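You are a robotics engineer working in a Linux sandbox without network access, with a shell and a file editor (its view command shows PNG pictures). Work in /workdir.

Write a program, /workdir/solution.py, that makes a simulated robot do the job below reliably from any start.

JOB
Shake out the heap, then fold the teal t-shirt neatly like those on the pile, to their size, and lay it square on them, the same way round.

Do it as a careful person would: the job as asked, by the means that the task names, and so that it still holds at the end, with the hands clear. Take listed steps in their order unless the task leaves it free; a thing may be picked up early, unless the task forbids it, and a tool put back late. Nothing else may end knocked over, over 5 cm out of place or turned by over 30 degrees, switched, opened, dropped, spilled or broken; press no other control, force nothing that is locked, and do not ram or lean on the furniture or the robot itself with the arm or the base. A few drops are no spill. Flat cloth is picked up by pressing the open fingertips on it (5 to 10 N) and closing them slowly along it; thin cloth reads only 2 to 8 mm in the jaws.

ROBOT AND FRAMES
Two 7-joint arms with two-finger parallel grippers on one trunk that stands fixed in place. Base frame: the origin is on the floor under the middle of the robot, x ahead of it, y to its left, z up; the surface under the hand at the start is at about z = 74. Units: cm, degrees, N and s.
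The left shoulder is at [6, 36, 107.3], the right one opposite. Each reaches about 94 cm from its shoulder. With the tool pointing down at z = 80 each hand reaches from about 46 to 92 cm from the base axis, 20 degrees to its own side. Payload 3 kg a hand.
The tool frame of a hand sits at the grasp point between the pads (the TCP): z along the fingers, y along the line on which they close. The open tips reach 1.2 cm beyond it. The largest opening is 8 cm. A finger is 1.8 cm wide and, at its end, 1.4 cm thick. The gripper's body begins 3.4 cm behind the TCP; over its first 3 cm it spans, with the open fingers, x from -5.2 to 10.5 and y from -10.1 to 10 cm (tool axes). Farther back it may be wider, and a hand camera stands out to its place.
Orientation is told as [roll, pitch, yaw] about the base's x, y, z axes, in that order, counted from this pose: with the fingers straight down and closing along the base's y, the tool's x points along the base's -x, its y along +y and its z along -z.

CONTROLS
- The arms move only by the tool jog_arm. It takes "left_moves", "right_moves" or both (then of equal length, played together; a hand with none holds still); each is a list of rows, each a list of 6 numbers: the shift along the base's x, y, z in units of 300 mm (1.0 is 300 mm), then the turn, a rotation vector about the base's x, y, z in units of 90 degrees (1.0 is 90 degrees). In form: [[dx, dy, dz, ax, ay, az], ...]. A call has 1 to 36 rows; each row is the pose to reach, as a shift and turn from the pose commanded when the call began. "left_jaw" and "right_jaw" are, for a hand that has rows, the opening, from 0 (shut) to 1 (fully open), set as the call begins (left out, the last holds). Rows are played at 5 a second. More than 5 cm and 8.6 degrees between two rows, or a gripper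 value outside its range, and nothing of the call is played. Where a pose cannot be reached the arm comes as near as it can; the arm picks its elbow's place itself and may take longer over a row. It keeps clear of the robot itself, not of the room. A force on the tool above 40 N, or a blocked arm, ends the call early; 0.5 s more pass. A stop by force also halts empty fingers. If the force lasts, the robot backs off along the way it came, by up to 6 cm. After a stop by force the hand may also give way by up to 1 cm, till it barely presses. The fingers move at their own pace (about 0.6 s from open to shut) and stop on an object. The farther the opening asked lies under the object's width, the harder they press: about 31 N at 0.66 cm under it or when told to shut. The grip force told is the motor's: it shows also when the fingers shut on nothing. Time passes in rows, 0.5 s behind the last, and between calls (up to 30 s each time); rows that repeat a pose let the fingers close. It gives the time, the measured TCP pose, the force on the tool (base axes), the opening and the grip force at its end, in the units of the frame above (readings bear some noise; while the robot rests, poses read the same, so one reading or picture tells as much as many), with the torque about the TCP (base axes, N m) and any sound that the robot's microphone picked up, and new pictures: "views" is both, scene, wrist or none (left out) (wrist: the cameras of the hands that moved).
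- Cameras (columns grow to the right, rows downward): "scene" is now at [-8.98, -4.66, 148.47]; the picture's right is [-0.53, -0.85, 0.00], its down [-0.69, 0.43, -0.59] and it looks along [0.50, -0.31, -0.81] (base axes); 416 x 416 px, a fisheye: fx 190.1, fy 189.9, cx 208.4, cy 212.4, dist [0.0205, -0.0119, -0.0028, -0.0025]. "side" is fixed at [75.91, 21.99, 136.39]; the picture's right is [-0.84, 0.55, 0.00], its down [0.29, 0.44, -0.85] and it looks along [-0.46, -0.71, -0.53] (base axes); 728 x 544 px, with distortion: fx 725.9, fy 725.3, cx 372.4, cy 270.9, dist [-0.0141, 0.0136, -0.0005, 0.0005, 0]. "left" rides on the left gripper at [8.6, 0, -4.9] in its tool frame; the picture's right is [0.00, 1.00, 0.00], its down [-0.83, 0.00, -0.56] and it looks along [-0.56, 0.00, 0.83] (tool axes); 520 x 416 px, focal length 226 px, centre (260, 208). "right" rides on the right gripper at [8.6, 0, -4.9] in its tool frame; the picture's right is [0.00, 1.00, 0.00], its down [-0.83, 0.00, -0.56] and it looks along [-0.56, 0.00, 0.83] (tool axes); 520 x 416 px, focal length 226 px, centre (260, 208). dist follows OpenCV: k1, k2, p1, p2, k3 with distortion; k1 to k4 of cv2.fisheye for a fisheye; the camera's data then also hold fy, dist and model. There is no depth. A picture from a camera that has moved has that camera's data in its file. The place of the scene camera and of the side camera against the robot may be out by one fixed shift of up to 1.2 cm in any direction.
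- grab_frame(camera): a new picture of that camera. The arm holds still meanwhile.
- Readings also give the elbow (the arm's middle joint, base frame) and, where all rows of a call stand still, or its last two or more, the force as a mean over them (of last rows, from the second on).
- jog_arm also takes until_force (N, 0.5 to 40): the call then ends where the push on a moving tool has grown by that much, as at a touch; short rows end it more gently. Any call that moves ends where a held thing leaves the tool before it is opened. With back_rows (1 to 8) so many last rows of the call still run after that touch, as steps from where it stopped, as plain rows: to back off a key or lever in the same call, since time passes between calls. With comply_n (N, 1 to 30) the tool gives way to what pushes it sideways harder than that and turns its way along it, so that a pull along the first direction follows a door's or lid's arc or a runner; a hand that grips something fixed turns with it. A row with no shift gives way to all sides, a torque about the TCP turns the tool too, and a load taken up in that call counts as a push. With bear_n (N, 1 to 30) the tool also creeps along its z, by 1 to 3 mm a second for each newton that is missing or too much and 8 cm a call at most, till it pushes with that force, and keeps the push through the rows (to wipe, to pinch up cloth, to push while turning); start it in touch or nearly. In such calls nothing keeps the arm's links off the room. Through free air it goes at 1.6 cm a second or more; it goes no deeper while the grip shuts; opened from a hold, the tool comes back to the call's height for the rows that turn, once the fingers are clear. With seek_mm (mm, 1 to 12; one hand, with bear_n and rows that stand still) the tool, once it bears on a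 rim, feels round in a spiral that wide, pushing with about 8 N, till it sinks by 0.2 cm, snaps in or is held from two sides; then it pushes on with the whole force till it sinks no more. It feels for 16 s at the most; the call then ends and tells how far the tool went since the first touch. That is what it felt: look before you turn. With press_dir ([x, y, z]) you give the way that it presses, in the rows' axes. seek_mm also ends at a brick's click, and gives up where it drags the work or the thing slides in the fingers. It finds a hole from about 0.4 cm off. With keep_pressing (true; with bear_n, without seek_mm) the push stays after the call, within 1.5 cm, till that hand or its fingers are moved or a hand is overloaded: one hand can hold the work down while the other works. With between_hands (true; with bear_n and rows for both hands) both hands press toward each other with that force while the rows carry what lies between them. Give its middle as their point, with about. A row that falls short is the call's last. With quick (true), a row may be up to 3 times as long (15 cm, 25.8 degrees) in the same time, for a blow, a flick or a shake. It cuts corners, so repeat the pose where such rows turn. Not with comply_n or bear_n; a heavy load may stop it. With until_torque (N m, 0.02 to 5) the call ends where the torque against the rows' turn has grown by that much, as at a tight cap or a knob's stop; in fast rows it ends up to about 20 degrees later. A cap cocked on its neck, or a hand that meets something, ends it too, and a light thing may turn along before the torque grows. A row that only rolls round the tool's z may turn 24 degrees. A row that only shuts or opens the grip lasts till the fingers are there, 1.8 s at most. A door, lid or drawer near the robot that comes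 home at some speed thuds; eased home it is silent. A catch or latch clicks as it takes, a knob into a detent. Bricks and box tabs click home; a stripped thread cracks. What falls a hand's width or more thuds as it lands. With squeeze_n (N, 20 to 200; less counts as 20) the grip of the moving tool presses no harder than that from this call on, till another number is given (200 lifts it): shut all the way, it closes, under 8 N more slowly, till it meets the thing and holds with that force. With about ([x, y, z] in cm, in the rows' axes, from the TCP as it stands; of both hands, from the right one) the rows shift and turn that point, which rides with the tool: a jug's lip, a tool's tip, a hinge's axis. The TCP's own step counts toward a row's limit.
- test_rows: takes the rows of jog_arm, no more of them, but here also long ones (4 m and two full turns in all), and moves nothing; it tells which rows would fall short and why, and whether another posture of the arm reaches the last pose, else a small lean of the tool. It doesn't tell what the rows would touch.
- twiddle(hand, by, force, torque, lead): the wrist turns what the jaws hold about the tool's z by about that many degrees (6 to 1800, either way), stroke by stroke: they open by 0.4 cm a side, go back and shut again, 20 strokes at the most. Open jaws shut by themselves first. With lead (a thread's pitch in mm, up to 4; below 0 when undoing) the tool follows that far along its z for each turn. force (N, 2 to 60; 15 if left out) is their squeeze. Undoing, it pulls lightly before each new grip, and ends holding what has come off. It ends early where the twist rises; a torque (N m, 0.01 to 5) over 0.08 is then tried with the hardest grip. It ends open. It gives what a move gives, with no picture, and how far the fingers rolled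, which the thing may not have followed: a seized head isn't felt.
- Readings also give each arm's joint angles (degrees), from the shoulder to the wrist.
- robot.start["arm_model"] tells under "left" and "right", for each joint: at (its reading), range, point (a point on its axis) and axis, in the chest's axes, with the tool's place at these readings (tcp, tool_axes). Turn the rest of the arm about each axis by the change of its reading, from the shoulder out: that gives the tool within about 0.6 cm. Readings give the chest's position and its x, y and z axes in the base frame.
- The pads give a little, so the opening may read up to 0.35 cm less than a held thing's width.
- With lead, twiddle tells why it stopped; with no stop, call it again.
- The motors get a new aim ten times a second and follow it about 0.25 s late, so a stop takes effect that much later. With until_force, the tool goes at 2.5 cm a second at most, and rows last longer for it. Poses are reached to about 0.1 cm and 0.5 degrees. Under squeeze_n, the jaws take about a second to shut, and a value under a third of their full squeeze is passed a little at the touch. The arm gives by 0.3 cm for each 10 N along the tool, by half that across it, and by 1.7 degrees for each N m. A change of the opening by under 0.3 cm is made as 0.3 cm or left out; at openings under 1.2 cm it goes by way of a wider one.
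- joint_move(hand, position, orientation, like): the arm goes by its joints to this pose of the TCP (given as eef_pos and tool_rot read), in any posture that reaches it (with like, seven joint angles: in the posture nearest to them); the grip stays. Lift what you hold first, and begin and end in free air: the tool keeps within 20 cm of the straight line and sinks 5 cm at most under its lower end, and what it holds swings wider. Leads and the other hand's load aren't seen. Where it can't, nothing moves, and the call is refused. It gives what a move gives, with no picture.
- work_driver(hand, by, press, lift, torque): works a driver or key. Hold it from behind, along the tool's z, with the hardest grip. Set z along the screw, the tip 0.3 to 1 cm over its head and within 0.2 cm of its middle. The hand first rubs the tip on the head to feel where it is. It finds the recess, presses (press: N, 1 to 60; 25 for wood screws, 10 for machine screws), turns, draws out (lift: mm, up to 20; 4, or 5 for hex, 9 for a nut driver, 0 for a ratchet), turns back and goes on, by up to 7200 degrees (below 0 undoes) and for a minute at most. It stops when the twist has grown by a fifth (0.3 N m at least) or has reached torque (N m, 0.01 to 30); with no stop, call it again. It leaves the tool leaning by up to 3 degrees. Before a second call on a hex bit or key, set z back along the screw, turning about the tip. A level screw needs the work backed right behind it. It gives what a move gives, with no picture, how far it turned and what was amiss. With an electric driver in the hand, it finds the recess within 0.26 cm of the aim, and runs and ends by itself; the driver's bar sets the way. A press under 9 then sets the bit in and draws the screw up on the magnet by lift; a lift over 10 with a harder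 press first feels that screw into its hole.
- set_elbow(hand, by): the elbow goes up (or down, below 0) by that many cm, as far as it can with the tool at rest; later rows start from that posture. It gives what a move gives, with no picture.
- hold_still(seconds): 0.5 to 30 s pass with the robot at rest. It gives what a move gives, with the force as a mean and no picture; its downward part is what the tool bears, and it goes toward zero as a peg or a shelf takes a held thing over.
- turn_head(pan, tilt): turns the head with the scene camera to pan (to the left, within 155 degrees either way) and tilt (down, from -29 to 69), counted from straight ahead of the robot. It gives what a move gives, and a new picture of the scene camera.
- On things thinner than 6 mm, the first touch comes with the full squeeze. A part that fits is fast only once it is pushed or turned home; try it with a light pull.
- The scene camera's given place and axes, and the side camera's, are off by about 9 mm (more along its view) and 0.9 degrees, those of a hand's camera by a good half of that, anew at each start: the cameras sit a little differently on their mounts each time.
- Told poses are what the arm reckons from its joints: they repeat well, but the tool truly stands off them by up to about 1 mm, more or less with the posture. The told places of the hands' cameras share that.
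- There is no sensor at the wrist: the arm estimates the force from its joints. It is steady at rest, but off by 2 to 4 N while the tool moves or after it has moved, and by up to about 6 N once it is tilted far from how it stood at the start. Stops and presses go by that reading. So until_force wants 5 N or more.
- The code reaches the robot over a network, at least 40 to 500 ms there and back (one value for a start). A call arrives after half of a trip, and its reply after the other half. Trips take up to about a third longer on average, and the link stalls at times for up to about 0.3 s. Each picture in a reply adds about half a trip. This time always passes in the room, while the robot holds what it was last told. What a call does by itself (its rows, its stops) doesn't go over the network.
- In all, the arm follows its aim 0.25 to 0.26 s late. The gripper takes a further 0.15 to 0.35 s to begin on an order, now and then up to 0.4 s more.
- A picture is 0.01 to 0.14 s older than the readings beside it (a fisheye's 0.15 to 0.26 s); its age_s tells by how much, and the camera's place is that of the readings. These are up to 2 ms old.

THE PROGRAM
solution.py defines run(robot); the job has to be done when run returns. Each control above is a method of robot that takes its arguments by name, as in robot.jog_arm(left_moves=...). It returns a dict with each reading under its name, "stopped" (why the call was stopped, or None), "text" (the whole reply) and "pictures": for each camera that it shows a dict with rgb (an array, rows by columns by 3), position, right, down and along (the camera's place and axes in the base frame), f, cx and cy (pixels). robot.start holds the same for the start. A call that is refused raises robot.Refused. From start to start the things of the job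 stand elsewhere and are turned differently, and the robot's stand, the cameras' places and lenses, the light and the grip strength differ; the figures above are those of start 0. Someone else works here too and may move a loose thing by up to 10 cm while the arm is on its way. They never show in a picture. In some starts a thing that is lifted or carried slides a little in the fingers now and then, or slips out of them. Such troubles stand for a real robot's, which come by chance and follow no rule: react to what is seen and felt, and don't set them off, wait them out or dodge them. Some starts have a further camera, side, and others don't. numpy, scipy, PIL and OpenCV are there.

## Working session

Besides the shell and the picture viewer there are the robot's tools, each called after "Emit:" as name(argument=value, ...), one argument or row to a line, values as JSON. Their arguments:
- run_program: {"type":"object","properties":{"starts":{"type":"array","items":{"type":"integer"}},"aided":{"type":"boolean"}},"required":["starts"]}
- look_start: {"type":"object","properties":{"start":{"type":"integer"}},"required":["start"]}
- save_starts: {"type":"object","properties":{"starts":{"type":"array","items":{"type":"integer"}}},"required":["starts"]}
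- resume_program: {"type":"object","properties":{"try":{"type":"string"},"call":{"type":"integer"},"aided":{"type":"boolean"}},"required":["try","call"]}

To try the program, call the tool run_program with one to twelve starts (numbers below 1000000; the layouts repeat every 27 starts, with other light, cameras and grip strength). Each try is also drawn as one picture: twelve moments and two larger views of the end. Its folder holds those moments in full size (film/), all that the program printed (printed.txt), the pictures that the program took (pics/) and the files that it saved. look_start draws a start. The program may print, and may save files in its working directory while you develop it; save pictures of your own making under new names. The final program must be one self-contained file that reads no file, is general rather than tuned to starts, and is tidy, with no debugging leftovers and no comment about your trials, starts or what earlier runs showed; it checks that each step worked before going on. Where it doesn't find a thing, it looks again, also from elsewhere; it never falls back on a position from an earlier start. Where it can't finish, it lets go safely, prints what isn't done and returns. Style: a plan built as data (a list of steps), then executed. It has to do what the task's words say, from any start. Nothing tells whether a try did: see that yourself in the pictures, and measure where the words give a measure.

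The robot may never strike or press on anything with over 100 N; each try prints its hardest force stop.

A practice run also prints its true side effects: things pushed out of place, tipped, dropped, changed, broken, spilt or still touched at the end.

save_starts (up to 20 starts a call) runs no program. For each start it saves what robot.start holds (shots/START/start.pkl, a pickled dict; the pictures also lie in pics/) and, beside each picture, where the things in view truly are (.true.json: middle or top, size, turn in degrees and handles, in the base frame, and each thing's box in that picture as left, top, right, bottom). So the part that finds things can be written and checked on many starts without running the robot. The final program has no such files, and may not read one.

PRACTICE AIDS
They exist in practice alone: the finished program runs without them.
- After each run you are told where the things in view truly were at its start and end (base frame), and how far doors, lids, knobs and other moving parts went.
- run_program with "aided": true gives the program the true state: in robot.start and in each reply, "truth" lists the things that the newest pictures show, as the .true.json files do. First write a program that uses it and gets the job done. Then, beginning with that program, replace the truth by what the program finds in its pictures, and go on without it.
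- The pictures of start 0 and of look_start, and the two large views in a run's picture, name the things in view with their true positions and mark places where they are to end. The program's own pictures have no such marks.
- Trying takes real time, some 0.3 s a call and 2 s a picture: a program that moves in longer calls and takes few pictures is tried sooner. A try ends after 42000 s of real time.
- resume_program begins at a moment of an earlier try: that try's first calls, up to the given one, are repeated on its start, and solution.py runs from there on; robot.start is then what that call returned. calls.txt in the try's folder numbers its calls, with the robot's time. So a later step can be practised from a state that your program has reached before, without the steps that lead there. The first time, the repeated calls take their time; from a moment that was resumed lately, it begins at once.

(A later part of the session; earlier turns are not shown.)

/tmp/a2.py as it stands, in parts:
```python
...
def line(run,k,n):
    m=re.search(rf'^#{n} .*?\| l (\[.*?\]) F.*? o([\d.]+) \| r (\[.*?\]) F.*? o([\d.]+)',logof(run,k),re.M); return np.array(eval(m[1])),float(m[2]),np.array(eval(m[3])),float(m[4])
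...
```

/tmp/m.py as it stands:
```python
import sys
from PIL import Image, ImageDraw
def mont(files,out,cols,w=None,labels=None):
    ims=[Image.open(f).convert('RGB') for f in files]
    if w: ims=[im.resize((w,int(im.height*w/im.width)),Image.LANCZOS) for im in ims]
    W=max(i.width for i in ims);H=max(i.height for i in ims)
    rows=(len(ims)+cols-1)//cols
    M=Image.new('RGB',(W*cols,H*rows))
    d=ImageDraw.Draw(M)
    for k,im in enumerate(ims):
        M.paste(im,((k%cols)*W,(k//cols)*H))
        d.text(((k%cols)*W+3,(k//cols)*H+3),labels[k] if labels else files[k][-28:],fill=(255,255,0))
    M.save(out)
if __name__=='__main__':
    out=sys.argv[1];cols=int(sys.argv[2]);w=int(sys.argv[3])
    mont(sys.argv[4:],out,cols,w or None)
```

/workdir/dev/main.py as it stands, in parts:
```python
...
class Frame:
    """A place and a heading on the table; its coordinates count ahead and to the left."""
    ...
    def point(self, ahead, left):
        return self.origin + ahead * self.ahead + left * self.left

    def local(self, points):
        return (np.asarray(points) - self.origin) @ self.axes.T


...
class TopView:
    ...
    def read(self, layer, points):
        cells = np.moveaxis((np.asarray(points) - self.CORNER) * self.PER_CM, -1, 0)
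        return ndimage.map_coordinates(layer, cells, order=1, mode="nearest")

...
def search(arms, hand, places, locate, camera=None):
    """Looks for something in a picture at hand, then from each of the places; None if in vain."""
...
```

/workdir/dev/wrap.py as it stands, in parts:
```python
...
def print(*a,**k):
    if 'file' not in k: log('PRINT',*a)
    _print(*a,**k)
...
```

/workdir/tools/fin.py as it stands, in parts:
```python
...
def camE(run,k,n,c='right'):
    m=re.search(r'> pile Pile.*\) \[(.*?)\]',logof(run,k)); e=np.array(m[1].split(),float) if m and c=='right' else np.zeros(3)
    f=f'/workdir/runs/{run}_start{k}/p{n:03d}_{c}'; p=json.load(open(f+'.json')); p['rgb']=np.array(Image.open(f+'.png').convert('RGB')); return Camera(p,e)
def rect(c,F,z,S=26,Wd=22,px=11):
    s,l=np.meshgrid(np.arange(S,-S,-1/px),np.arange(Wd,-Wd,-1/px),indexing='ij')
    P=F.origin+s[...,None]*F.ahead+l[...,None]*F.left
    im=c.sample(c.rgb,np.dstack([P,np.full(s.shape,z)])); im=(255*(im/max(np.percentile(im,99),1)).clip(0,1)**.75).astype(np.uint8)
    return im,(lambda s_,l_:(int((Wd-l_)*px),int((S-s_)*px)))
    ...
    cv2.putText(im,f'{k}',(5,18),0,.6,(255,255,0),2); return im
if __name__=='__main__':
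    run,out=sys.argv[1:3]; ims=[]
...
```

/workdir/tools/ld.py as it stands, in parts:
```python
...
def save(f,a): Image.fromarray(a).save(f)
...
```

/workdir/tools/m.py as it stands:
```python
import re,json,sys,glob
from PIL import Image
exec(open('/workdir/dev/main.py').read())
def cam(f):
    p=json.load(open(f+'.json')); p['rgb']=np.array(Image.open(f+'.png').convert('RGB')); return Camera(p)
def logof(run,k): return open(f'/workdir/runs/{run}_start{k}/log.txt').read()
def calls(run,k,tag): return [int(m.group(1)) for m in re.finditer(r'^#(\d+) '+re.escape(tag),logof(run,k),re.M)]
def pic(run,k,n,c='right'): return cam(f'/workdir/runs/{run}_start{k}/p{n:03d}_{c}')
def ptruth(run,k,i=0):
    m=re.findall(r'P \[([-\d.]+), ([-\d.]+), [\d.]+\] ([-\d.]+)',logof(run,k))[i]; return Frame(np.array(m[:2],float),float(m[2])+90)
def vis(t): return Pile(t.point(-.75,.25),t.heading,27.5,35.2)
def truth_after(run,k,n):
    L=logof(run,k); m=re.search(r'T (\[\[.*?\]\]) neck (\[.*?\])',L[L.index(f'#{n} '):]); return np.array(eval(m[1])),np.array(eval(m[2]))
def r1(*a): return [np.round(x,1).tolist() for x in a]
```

View /tmp/m46.png

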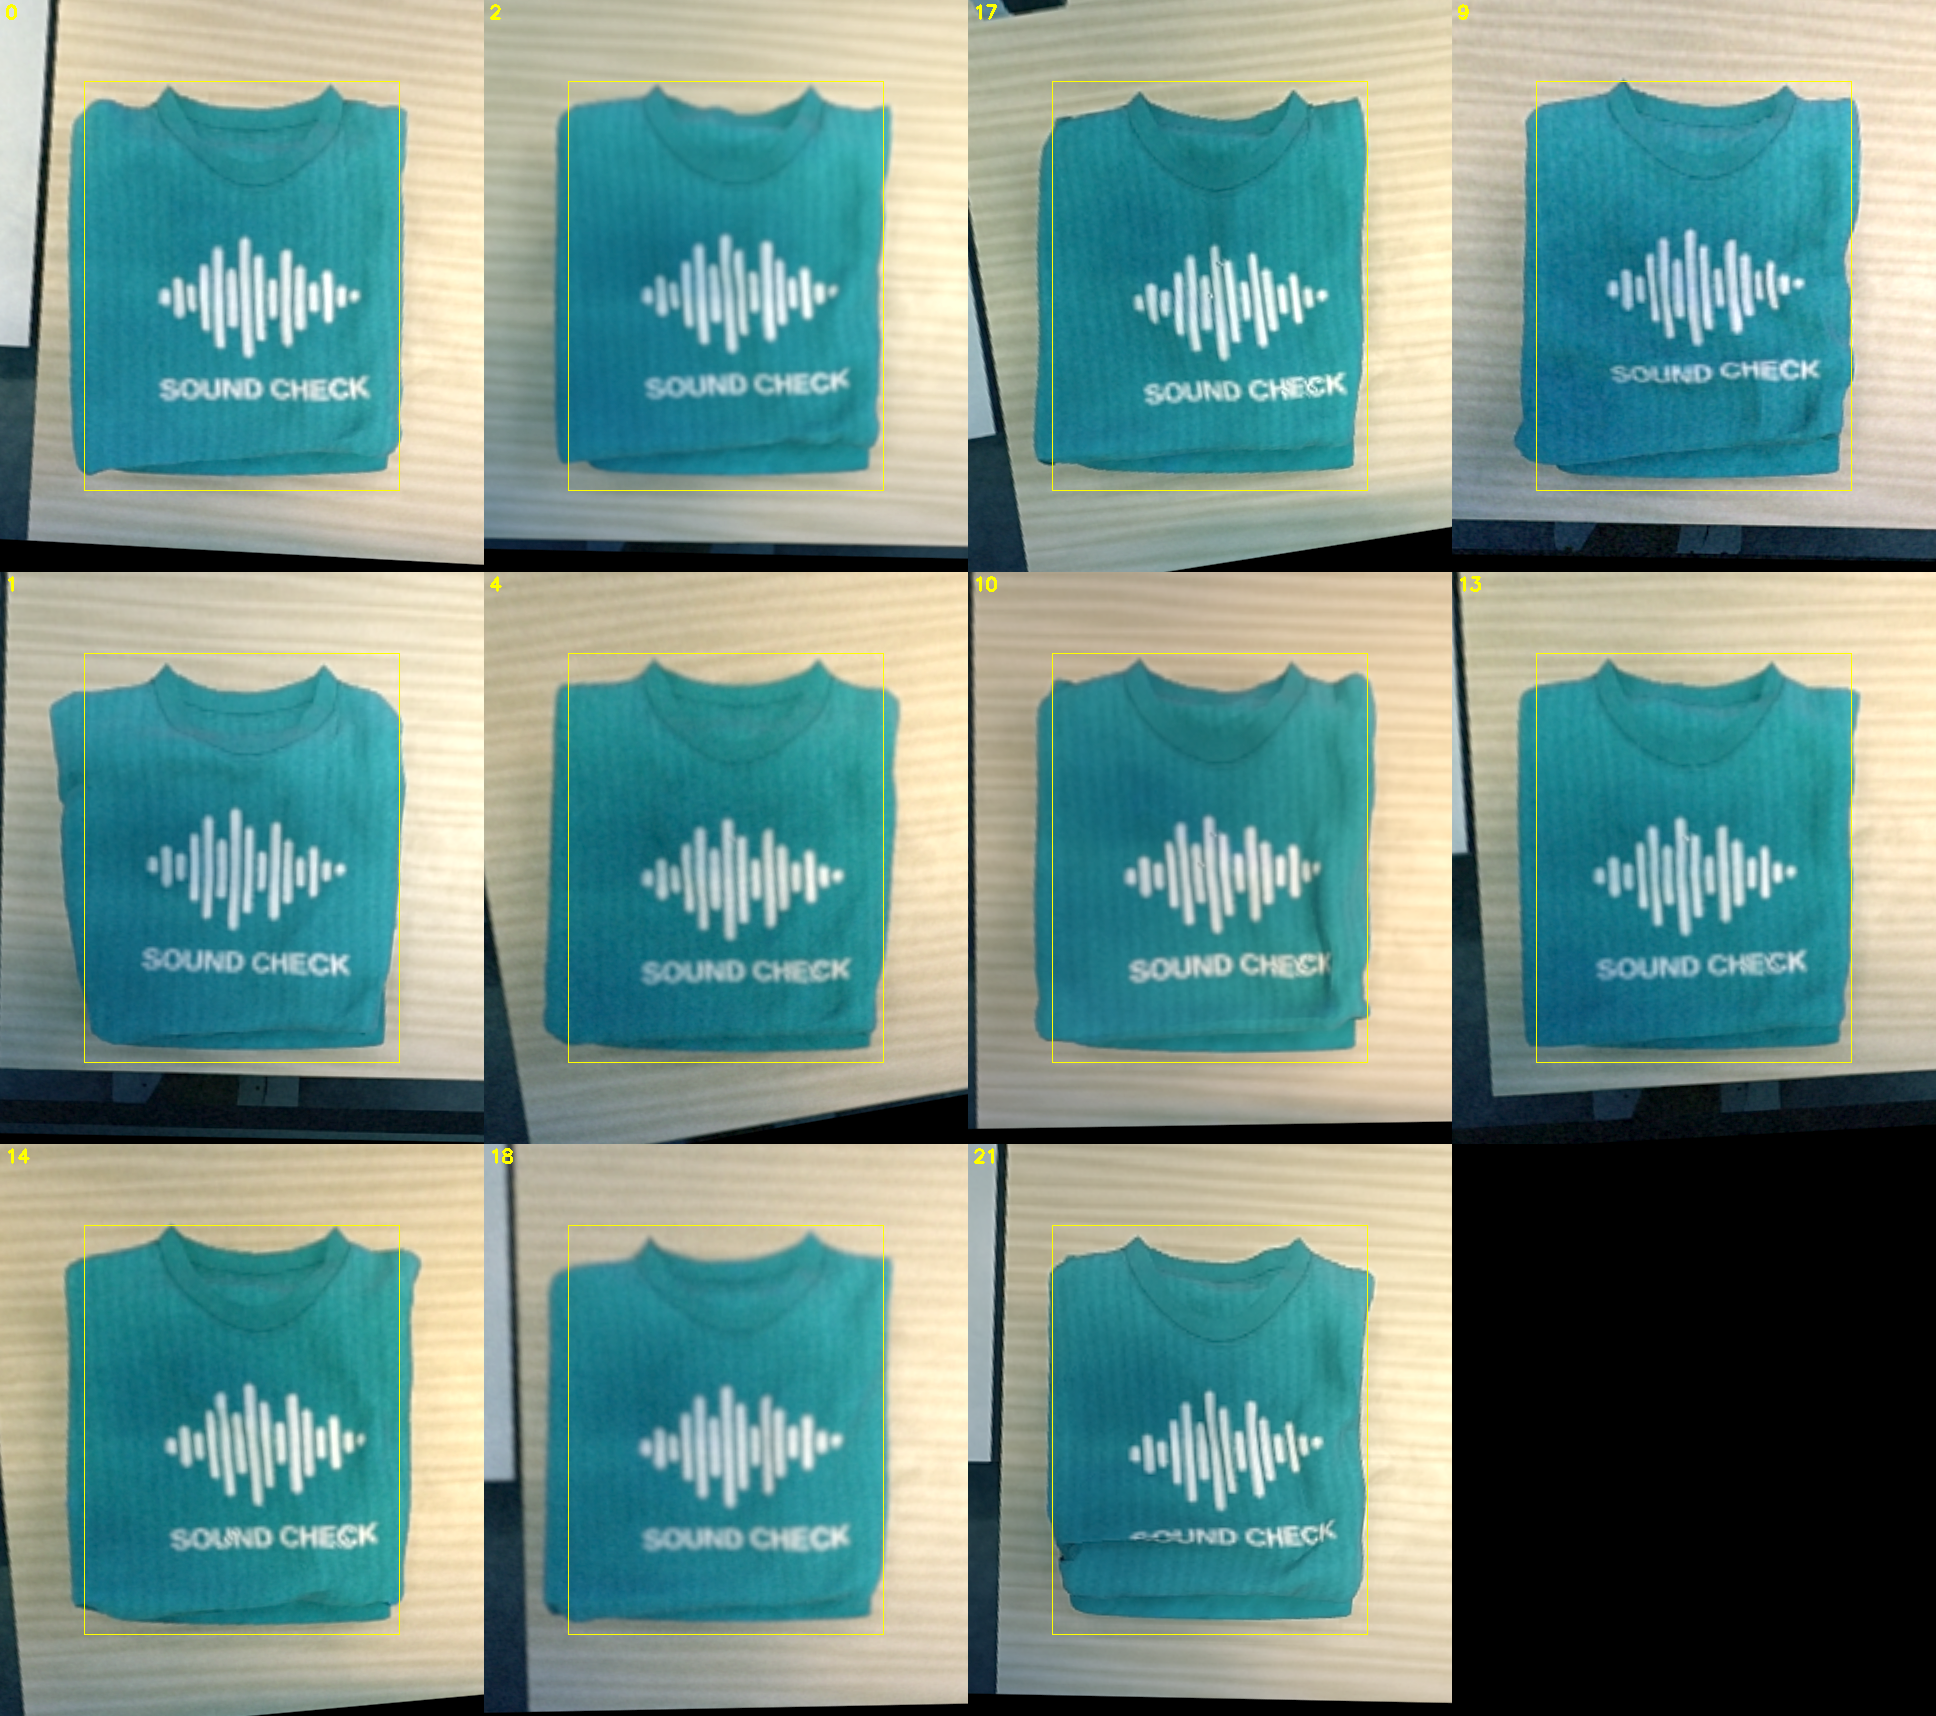

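```bash
cd /workdir; ls runs/027_start0/ | tr '\n' ' '; ls runs/027_start0/film; grep -E '^#|STEP|  >' runs/027_start0/log.txt | sed -n '/STEP spread/,$p' | cut -c1-200; grep -E '^#|STEP|  >|SHORT|^ +J' runs/027_start7/log.txt | sed -n '/STEP fold_across/,$p' | cut -c1-220
```

```text
calls.txt film film.png log.txt p001_left.json p001_left.png p001_right.json p001_right.png p001_scene.json p001_scene.png p003_right.json p003_right.png p003_scene.json p003_scene.png p004_right.json p004_right.png p004_scene.json p004_scene.png p006_right.json p006_right.png p006_scene.json p006_scene.png p009_right.json p009_right.png p010_left.json p010_left.png p010_right.json p010_right.png p010_scene.json p010_scene.png p011_left.json p011_left.png p011_scene.json p011_scene.png p012_left.json p012_left.png p012_scene.json p012_scene.png p013_left.json p013_left.png p013_scene.json p013_scene.png p014_left.json p014_left.png p015_left.json p015_left.png p015_right.json p015_right.png p015_scene.json p015_scene.png p016_left.json p016_left.png p016_right.json p016_right.png p016_scene.json p016_scene.png p017_right.json p017_right.png p017_scene.json p017_scene.png p020_right.json p020_right.png p021_left.json p021_left.png p021_right.json p021_right.png p021_scene.json p021_scene.png p023_left.json p023_left.png p023_right.json p023_right.png p023_scene.json p023_scene.png p024_left.json p024_left.png p024_right.json p024_right.png p024_scene.json p024_scene.png p027_left.json p027_left.png p027_right.json p027_right.png p028_left.json p028_left.png p028_right.json p028_right.png p028_scene.json p028_scene.png p029_left.json p029_left.png p029_right.json p029_right.png p029_scene.json p029_scene.png p030_left.json p030_left.png p030_right.json p030_right.png p030_scene.json p030_scene.png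 p033_left.json p033_left.png p033_right.json p033_right.png p034_left.json p034_left.png p034_right.json p034_right.png p034_scene.json p034_scene.png p035_left.json p035_left.png p035_right.json p035_right.png p035_scene.json p035_scene.png p036_left.json p036_left.png p036_right.json p036_right.png p036_scene.json p036_scene.png p037_left.json p037_left.png p037_right.json p037_right.png p037_scene.json p037_scene.png pics printed.txt solution.py 00_0s.png
01_9s.png
02_16s.png
03_31s.png
04_42s.png
05_50s.png
06_73s.png
07_83s.png
08_95s.png
09_112s.png
10_122s.png
11_131s.png
STEP spread
#18 pinch<spread t=53.0 w=129  | l [35.98, -17.99, 91.99] F[-0.4, 0.5, -2.1] o0.44 | r [56.26, -57.74, 76.27] F[0.7, -0.5, -0.2] o7.99
#19 pinch<spread:press t=55.3 w=108  | l [35.95, -17.97, 92.0] F[-0.4, 0.5, -2.0] o0.44 | r [56.36, -57.76, 75.47] F[-2.8, 0.9, 7.6] o7.99
#20 pinch<spread:shut t=59.2 w=243  | l [35.94, -17.97, 92.01] F[-0.4, 0.5, -2.1] o0.44 | r [56.41, -57.75, 75.47] F[-0.9, -0.9, 8.3] o0.37
#21 lay_sideways<spread t=64.3 w=232  | l [35.77, -5.58, 134.43] F[-0.2, 0.3, -2.8] o0.44 | r [20.16, -55.29, 129.0] F[1.1, -0.2, -2.4] o0.37
#22 tauten<lay_sideways t=67.5 w=86  | l [35.79, -5.58, 134.42] F[-0.7, -0.9, -2.8] o0.44 | r [18.73, -60.04, 128.5] F[1.3, 1.8, -0.8] o0.37
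  > tauten 57.4
#23 lay_sideways<spread t=72.6 w=255  | l [76.05, -3.22, 82.42] F[-2.1, -0.8, -1.6] o0.44 | r [72.54, -59.88, 76.85] F[1.9, 0.8, 0.2] o0.37
#24 look_down<lay_sideways t=77.0 w=167  | l [39.95, 24.0, 116.1] F[1.3, 0.5, -0.2] o3.64 | r [51.53, -50.5, 123.94] F[-0.5, 0.7, -0.8] o3.6
  > locate_collar ([ 56.9 -66.9],-86.6)
  > locate_chest ['([ 56.9 -66.9],-91.6)', True]
STEP fold_across
#25 pinch<fold_across t=80.5 w=38  | l [38.38, -31.11, 76.65] F[-0.2, 0.5, 0.5] o7.96 | r [73.83, -32.2, 76.64] F[1.3, -0.9, -0.9] o7.96
#26 pinch<fold_across:press t=82.8 w=115  | l [38.64, -31.28, 75.62] F[-2.9, 1.9, 8.2] o7.96 | r [74.27, -32.19, 75.59] F[0.4, 0.1, 7.7] o7.96
#27 pinch<fold_across:shut t=88.5 w=325  | l [38.8, -31.41, 75.62] F[-0.9, 2.2, 9.9] o0.44 | r [74.28, -32.08, 75.6] F[1.8, 1.0, 8.5] o0.51
#28 fold_across t=91.6 w=133  | l [37.02, -36.89, 102.35] F[0.0, 0.4, -2.1] o0.41 | r [73.76, -40.45, 102.5] F[1.7, -0.3, -1.0] o0.48
#29 fold_across t=95.5 w=206  | l [39.92, -9.24, 81.38] F[0.1, -0.8, -0.9] o0.41 | r [75.84, -12.35, 81.34] F[-0.4, 0.1, -1.9] o0.48
#30 look_down<fold_across t=100.3 w=172  | l [35.94, 13.97, 109.98] F[-0.4, 0.2, -1.0] o3.6 | r [53.76, -32.27, 120.04] F[-0.2, -0.3, -0.7] o3.57
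  > locate_collar ([ 55.4 -42.4],-90.8)
  > locate_chest ['([ 55.4 -42.4],-98.6)', True]
STEP fold_sides
#31 pinch<fold_sides t=103.6 w=37  | l [46.04, -11.33, 80.48] F[0.3, 2.0, 0.6] o7.96 | r [43.01, -31.33, 76.59] F[0.5, 1.0, -0.1] o7.99
#32 pinch<fold_sides:press t=105.9 w=140  | l [46.01, -11.46, 79.72] F[-0.6, 3.8, 6.0] o7.96 | r [43.07, -31.23, 76.0] F[-1.1, 0.3, 7.5] o7.99
#33 pinch<fold_sides:shut t=111.6 w=465  | l [46.09, -11.66, 79.68] F[-1.7, 0.9, 8.2] o0.88 | r [43.1, -31.15, 76.06] F[1.0, -0.6, 8.2] o1.02
#34 fold_sides t=117.8 w=344  | l [42.4, -13.02, 128.53] F[-0.3, 1.3, -2.3] o0.78 | r [63.23, -12.18, 128.65] F[-1.1, -0.3, -2.4] o0.99
#35 fold_sides t=122.0 w=209  | l [41.28, 11.91, 103.4] F[-0.3, -1.4, -1.1] o0.78 | r [62.12, 12.81, 103.43] F[-0.2, 1.9, 0.3] o0.99
#36 fold_sides t=126.0 w=220  | l [43.04, -18.46, 81.48] F[-0.2, 0.4, 0.7] o0.75 | r [63.09, -17.53, 81.44] F[1.2, 0.6, 0.5] o0.99
#37 look_down<fold_sides t=131.0 w=129  | l [32.03, 24.02, 111.94] F[0.7, -0.1, -0.2] o3.54 | r [55.79, -8.47, 118.04] F[1.0, 1.4, -0.6] o3.57
STEP inspect
  > locate_collar ([71.5 -6.1],2.3)
STEP fold_across
#25 pinch<fold_across t=78.5 w=20  | l [40.5, -38.4, 78.57] F[-0.7, 1.2, 0.8] o8.0 | r [73.57, -39.88, 76.67] F[1.0, 0.8, 0.2] o8.0
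      J [66.4, 82.8, 3.2, 26.5, -15.3, 66.1, 70.2] e[ 19.   6. 103.] [-17.3, 46.2, 13.3, 103.6, -24.5, 20.7, 15.4] e[ 34. -43. 123.]
   SHORT ['left hand out of reach, approached as far as the arm can: row 12 (row 12: the arm is stretched; short by 2.0 cm and 0.0 degrees)']
#26 pinch<fold_across:press t=79.5 w=40  | l [40.59, -38.26, 78.12] F[-0.3, -0.1, 1.2] o8.0 | r [73.72, -39.91, 76.01] F[0.7, 0.8, -0.2] o8.0
      J [66.4, 83.1, 3.1, 26.7, -15.2, 65.7, 70.2] e[ 19.   6. 103.] [-17.0, 47.2, 13.0, 102.8, -24.6, 20.4, 15.4] e[ 34. -43. 123.]
   SHORT ['left hand out of reach, approached as far as the arm can: row 2 (row 2: the arm is stretched; short by 0.0 cm and 0.0 degrees)']
#27 pinch<fold_across:shut t=81.4 w=88  | l [40.57, -38.22, 77.9] F[-0.4, 0.1, 1.5] o0.0 | r [73.77, -39.85, 75.65] F[0.8, -0.3, 3.3] o0.0
      J [66.4, 83.3, 3.0, 26.7, -15.2, 65.5, 70.3] e[ 19.   6. 103.] [-16.8, 47.7, 12.8, 102.5, -24.7, 20.1, 15.5] e[ 34. -43. 123.]
#28 pinch<fold_across t=83.0 w=43  | l [40.94, -38.25, 79.09] F[-0.6, -0.1, 0.4] o8.0 | r [72.96, -39.8, 76.98] F[1.5, 0.3, 0.3] o7.96
      J [66.6, 82.5, 1.1, 26.3, -12.6, 66.5, 69.1] e[ 19.   6. 103.] [-17.4, 44.9, 13.2, 105.4, -24.5, 20.1, 15.5] e[ 33. -43. 124.]
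   SHORT ['left hand out of reach, approached as far as the arm can: row 4 (row 4: the arm is stretched; short by 1.0 cm and 0.0 degrees)']
#29 pinch<fold_across t=84.0 w=22  | l [41.04, -38.18, 78.76] F[-0.9, 0.4, 1.6] o8.0 | r [72.12, -39.81, 76.63] F[1.6, -0.4, -0.9] o7.96
      J [66.6, 82.6, 0.9, 26.6, -12.4, 66.0, 69.0] e[ 19.   6. 103.] [-17.7, 44.4, 13.2, 107.3, -24.6, 18.3, 15.7] e[ 33. -43. 124.]
   SHORT ['left hand out of reach, approached as far as the arm can: row 1 (row 1: the arm is stretched; short by 2.4 cm and 0.0 degrees)']
#30 pinch<fold_across:press t=84.9 w=27  | l [41.08, -38.12, 78.34] F[0.1, 0.6, 2.1] o8.0 | r [72.35, -39.77, 75.69] F[2.0, -0.2, 1.9] o7.96
      J [66.7, 82.9, 0.3, 26.7, -11.8, 65.6, 68.9] e[ 19.   6. 103.] [-17.2, 45.9, 12.6, 106.2, -24.8, 17.9, 15.9] e[ 34. -43. 124.]
   SHORT ['left hand out of reach, approached as far as the arm can: row 2 (row 2: the arm is stretched; short by 0.0 cm and 0.0 degrees)']
#31 pinch<fold_across:shut t=90.5 w=271  | l [41.15, -38.0, 77.69] F[-0.7, 0.2, 1.9] o0.0 | r [72.56, -39.77, 75.6] F[0.3, -1.3, 11.5] o0.7
      J [66.6, 83.1, 0.3, 27.2, -11.9, 64.7, 69.0] e[ 19.   6. 103.] [-17.0, 46.3, 12.6, 105.3, -24.4, 18.7, 15.6] e[ 34. -43. 123.]
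#32 pinch<fold_across t=91.9 w=76  | l [41.37, -38.14, 79.47] F[-0.9, 0.5, 0.1] o7.96 | r [72.56, -39.77, 75.6] F[0.0, -1.3, 11.7] o0.7
      J [67.1, 83.8, -1.7, 23.5, -9.5, 67.7, 67.9] e[ 19.   6. 103.] [-17.0, 46.3, 12.6, 105.3, -24.4, 18.7, 15.6] e[ 34. -43. 123.]
   SHORT ['left hand out of reach, approached as far as the arm can: row 4 (row 4: the arm is stretched; short by 1.7 cm and 0.0 degrees)']
#33 pinch<fold_across t=93.1 w=65  | l [41.66, -37.91, 78.89] F[0.1, 0.0, 1.5] o7.96 | r [72.56, -39.76, 75.6] F[0.4, -0.4, 11.6] o0.7
      J [67.9, 82.7, -5.4, 26.5, -5.7, 65.9, 67.3] e[ 19.   6. 103.] [-17.0, 46.3, 12.6, 105.3, -24.4, 18.7, 15.6] e[ 34. -43. 123.]
   SHORT ['left hand out of reach, approached as far as the arm can: row 3 (row 3: the arm is stretched; short by 1.1 cm and 0.0 degrees)']
#34 pinch<fold_across t=94.2 w=76  | l [41.44, -38.06, 79.27] F[0.9, -0.4, 0.2] o7.96 | r [72.55, -39.76, 75.6] F[0.0, 0.1, 10.9] o0.7
      J [68.9, 82.9, -8.5, 25.8, -2.4, 66.4, 66.8] e[ 19.   6. 103.] [-17.0, 46.3, 12.6, 105.3, -24.4, 18.7, 15.6] e[ 34. -43. 123.]
   SHORT ['left hand out of reach, approached as far as the arm can: row 2 (row 2: the arm is stretched; short by 1.4 cm and 0.0 degrees)']
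#35 pinch<fold_across t=94.9 w=44  | l [41.57, -38.0, 79.05] F[0.6, -0.7, 1.3] o7.96 | r [72.56, -39.76, 75.6] F[-0.3, 0.2, 11.3] o0.7
      J [68.8, 82.9, -8.5, 26.1, -2.4, 66.1, 66.7] e[ 19.   6. 103.] [-17.0, 46.3, 12.6, 105.3, -24.4, 18.7, 15.6] e[ 34. -43. 123.]
   SHORT ['left hand out of reach, approached as far as the arm can: row 1 (row 1: the arm is stretched; short by 1.3 cm and 0.0 degrees)']
#36 give_up t=97.1 w=124  | l [41.58, -38.01, 79.03] F[1.3, -0.3, 1.2] o7.96 | r [49.89, -61.99, 87.46] F[1.2, 1.6, -2.1] o0.66
      J [68.8, 82.6, -8.5, 26.6, -2.4, 65.9, 66.7] e[ 19.   6. 103.] [-54.7, 13.6, 23.3, 135.5, -9.5, 32.1, -24.3] e[ 17. -46. 136.]
#37 give_up t=99.7 w=137  | l [40.4, -37.94, 96.87] F[-0.3, 0.3, -0.3] o7.96 | r [49.87, -62.0, 87.46] F[1.0, 0.4, -1.0] o0.66
      J [71.6, 61.1, -10.2, 40.2, -1.7, 73.9, 65.1] e[ 17.   7. 116.] [-54.7, 13.6, 23.2, 135.5, -9.6, 32.2, -24.2] e[ 17. -46. 136.]
#38 give_up t=103.0 w=95  | l [40.35, -37.92, 96.91] F[-0.2, 0.7, -0.3] o7.96 | r [49.81, -61.97, 105.43] F[1.7, 0.6, -1.6] o8.0
      J [71.6, 60.8, -10.2, 40.6, -1.7, 73.8, 65.2] e[ 17.   6. 116.] [-54.5, -6.0, 23.3, 127.6, 3.1, 57.8, -33.2] e[ 11. -37. 139.]
```

View /workdir/runs/027_start0/film.png

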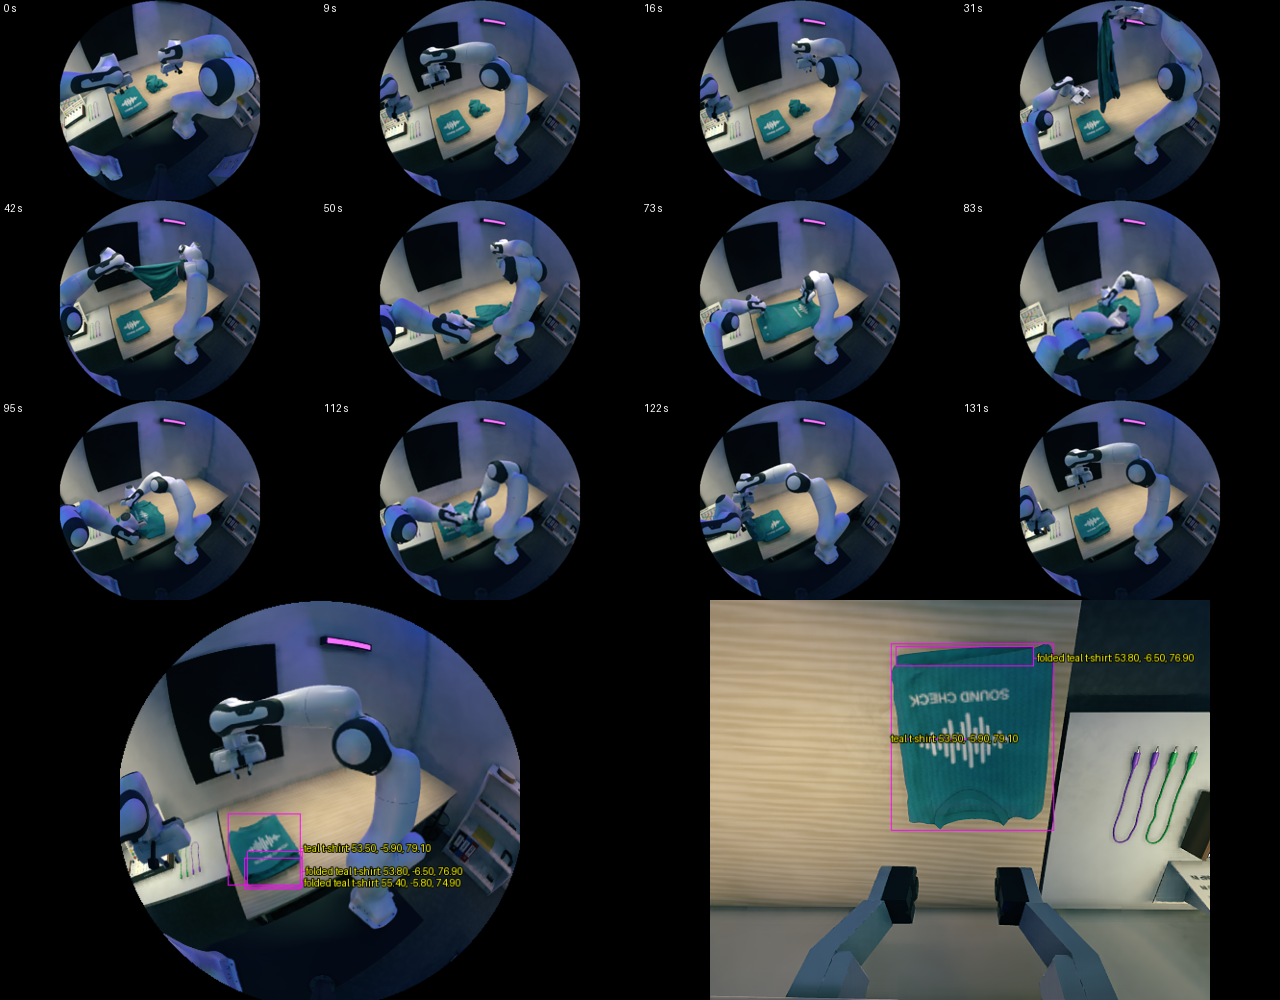

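```bash
cd /workdir; cat > tools/mid.py <<'E'
# usage: mid.py run out tag z k... : rectified view after a step with the fitted collar frame
exec(open('/workdir/tools/fin.py').read().split("if __name__")[0])
run,out,tag,z=sys.argv[1:5]; z=float(z); ims=[]
for k in map(int,sys.argv[5:]):
    try:
        n=calls(run,k,tag)[-1]; c=camE(run,k,n); L=logof(run,k); L=L[L.index(f'#{n} '):]
        m=re.search(r"locate_chest \['\(\[(.*?)\],(.*?)\)",L); F=Frame(np.array(m[1].split(),float),float(m[2]))
        S=38 if 'lay' in tag else 24
        G=Frame(F.point(-S+5,0),F.heading); im,xy=rect(c,G,z,S,40,6); im=im.copy()
        P=lambda p:xy(*G.local(p[:2]))
        cv2.line(im,P(F.origin),P(F.point(-2*S,0)),(255,255,0),1)
        for h in re.search(r':shut.*?l (\[.*?\]).*?r (\[.*?\])',L).groups(): cv2.circle(im,P(np.array(eval(h))),5,(255,0,0),2)
        cs,neck=truth_after(run,k,n)
        for p in [*cs,neck]: cv2.circle(im,P(p),3,(255,0,255),-1)
        t=ptruth(run,k); cv2.polylines(im,[np.array([P(t.point(a*18,b*14)) for a,b in[(1,1),(1,-1),(-1,-1),(-1,1)]])],True,(255,160,0),1)
        print(k,r1(F.origin,F.heading),'neck',*r1(F.local(neck[:2])),'own',*r1(F.local(cs[:,:2])))
        cv2.putText(im,f'{k}',(5,18),0,.6,(255,255,0),2); ims.append(im)
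    except Exception as x: print(k,'x',repr(x))
while len(ims)%4 and len(ims)>4: ims.append(ims[0]*0)
Image.fromarray(np.vstack([np.hstack(ims[i:i+4]) for i in range(0,len(ims),4)])).save(out)
E
python tools/mid.py 027 /tmp/m47.png 'look_down<lay' 74.6 0 2 17 9 1 4 7 10 13 14 18 21;  python tools/mid.py 027 /tmp/m48.png 'look_down<fold_across' 75 0 2 17 9 1 4 10 13 14 18 21; ls runs/027_start*/p037_side.png
```

```text
0 [[56.9, -66.9], -91.6] neck [-1.3, 0.5] own [[-67.3, 20.5], [-66.6, -24.6], [-12.5, -36.3], [-14.8, 8.8]]
2 [[55.7, -72.5], -93.8] neck [-1.3, 0.5] own [[-68.1, 18.7], [-65.6, -24.3], [-11.9, -35.9], [-15.3, 9.9]]
17 [[57.4, -68.9], -91.5] neck [-1.3, 0.5] own [[-66.1, 21.1], [-66.3, -23.1], [-11.6, -36.1], [-16.1, 8.7]]
9 [[55.5, -73.5], -93.9] neck [-1.4, 0.5] own [[-68.0, 20.4], [-65.9, -23.9], [-11.8, -36.1], [-15.2, 9.0]]
1 [[55.9, -71.3], -93.2] neck [-1.5, 0.7] own [[-67.9, 21.1], [-66.5, -23.5], [-13.6, -34.8], [-15.3, 9.7]]
4 [[56.3, -70.4], -92.5] neck [-1.5, 0.6] own [[-67.7, 19.4], [-65.5, -24.5], [-11.7, -35.9], [-16.1, 10.8]]
7 [[55.8, -74.3], -92.1] neck [-1.5, 0.6] own [[-66.3, 20.6], [-66.8, -22.8], [-12.3, -36.1], [-15.4, 9.4]]
10 [[56.5, -67.3], -93.1] neck [-1.5, 0.7] own [[-66.7, 18.3], [-66.0, -22.4], [-11.6, -35.6], [-16.0, 9.4]]
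13 [[56.3, -68.1], -93.5] neck [-1.4, 0.4] own [[-67.7, 20.0], [-65.6, -22.6], [-12.6, -36.0], [-15.3, 10.2]]
14 [[54.9, -69.7], -94.3] neck [-1.6, 0.8] own [[-67.3, 19.9], [-66.0, -25.2], [-11.8, -35.6], [-15.2, 12.2]]
18 [[54.7, -66.6], -94.0] neck [-1.2, 0.4] own [[-66.8, 20.3], [-65.2, -21.0], [-12.4, -35.4], [-13.2, 12.5]]
21 [[56.4, -67.4], -92.0] neck [-1.3, 0.7] own [[-66.8, 21.5], [-66.3, -24.2], [-13.1, -35.5], [-15.5, 10.1]]
0 [[55.4, -42.4], -98.6] neck [-1.4, 0.2] own [[-16.9, 22.3], [-10.7, -23.8], [-11.2, -23.8], [-12.6, 23.5]]
2 [[56.7, -46.9], -98.0] neck [-1.6, 0.3] own [[-17.2, 20.9], [-8.8, -25.5], [-8.7, -28.1], [-12.4, 22.9]]
17 [[56.8, -43.6], -99.1] neck [-1.5, 0.2] own [[-15.5, 20.3], [-8.2, -25.2], [-11.1, -25.8], [-17.0, 23.8]]
9 [[55.2, -47.6], -99.6] neck [-1.6, 0.0] own [[-18.5, 20.8], [-4.8, -22.7], [-11.8, -24.0], [-13.7, 24.2]]
1 [[56.0, -46.8], -97.2] neck [-1.5, 0.2] own [[-18.0, 23.5], [-11.9, -23.7], [-14.1, -25.6], [-12.9, 22.0]]
4 [[56.1, -46.3], -97.5] neck [-1.7, 0.6] own [[-20.5, 19.1], [-12.3, -25.2], [-9.0, -27.7], [-14.2, 24.9]]
10 [[57.0, -43.4], -97.4] neck [-1.6, 0.4] own [[-17.1, 18.0], [-10.5, -24.3], [-10.6, -26.8], [-16.5, 23.6]]
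13 [[56.4, -42.5], -96.6] neck [-1.6, 0.4] own [[-17.9, 21.7], [-9.6, -24.0], [-10.9, -26.0], [-12.0, 24.1]]
14 [[54.8, -44.8], -99.5] neck [-1.6, 0.6] own [[-18.3, 20.1], [-11.3, -24.4], [-7.3, -23.8], [-16.5, 22.7]]
18 [[54.8, -41.8], -99.6] neck [-1.5, 0.6] own [[-19.1, 19.9], [-9.1, -23.1], [-11.8, -23.5], [-13.0, 22.8]]
21 [[56.0, -42.2], -98.8] neck [-1.5, 0.5] own [[-16.9, 21.0], [-9.6, -24.3], [-9.5, -25.6], [-13.3, 23.5]]ls: cannot access 'runs/027_start*/p037_side.png': No such file or directory
```

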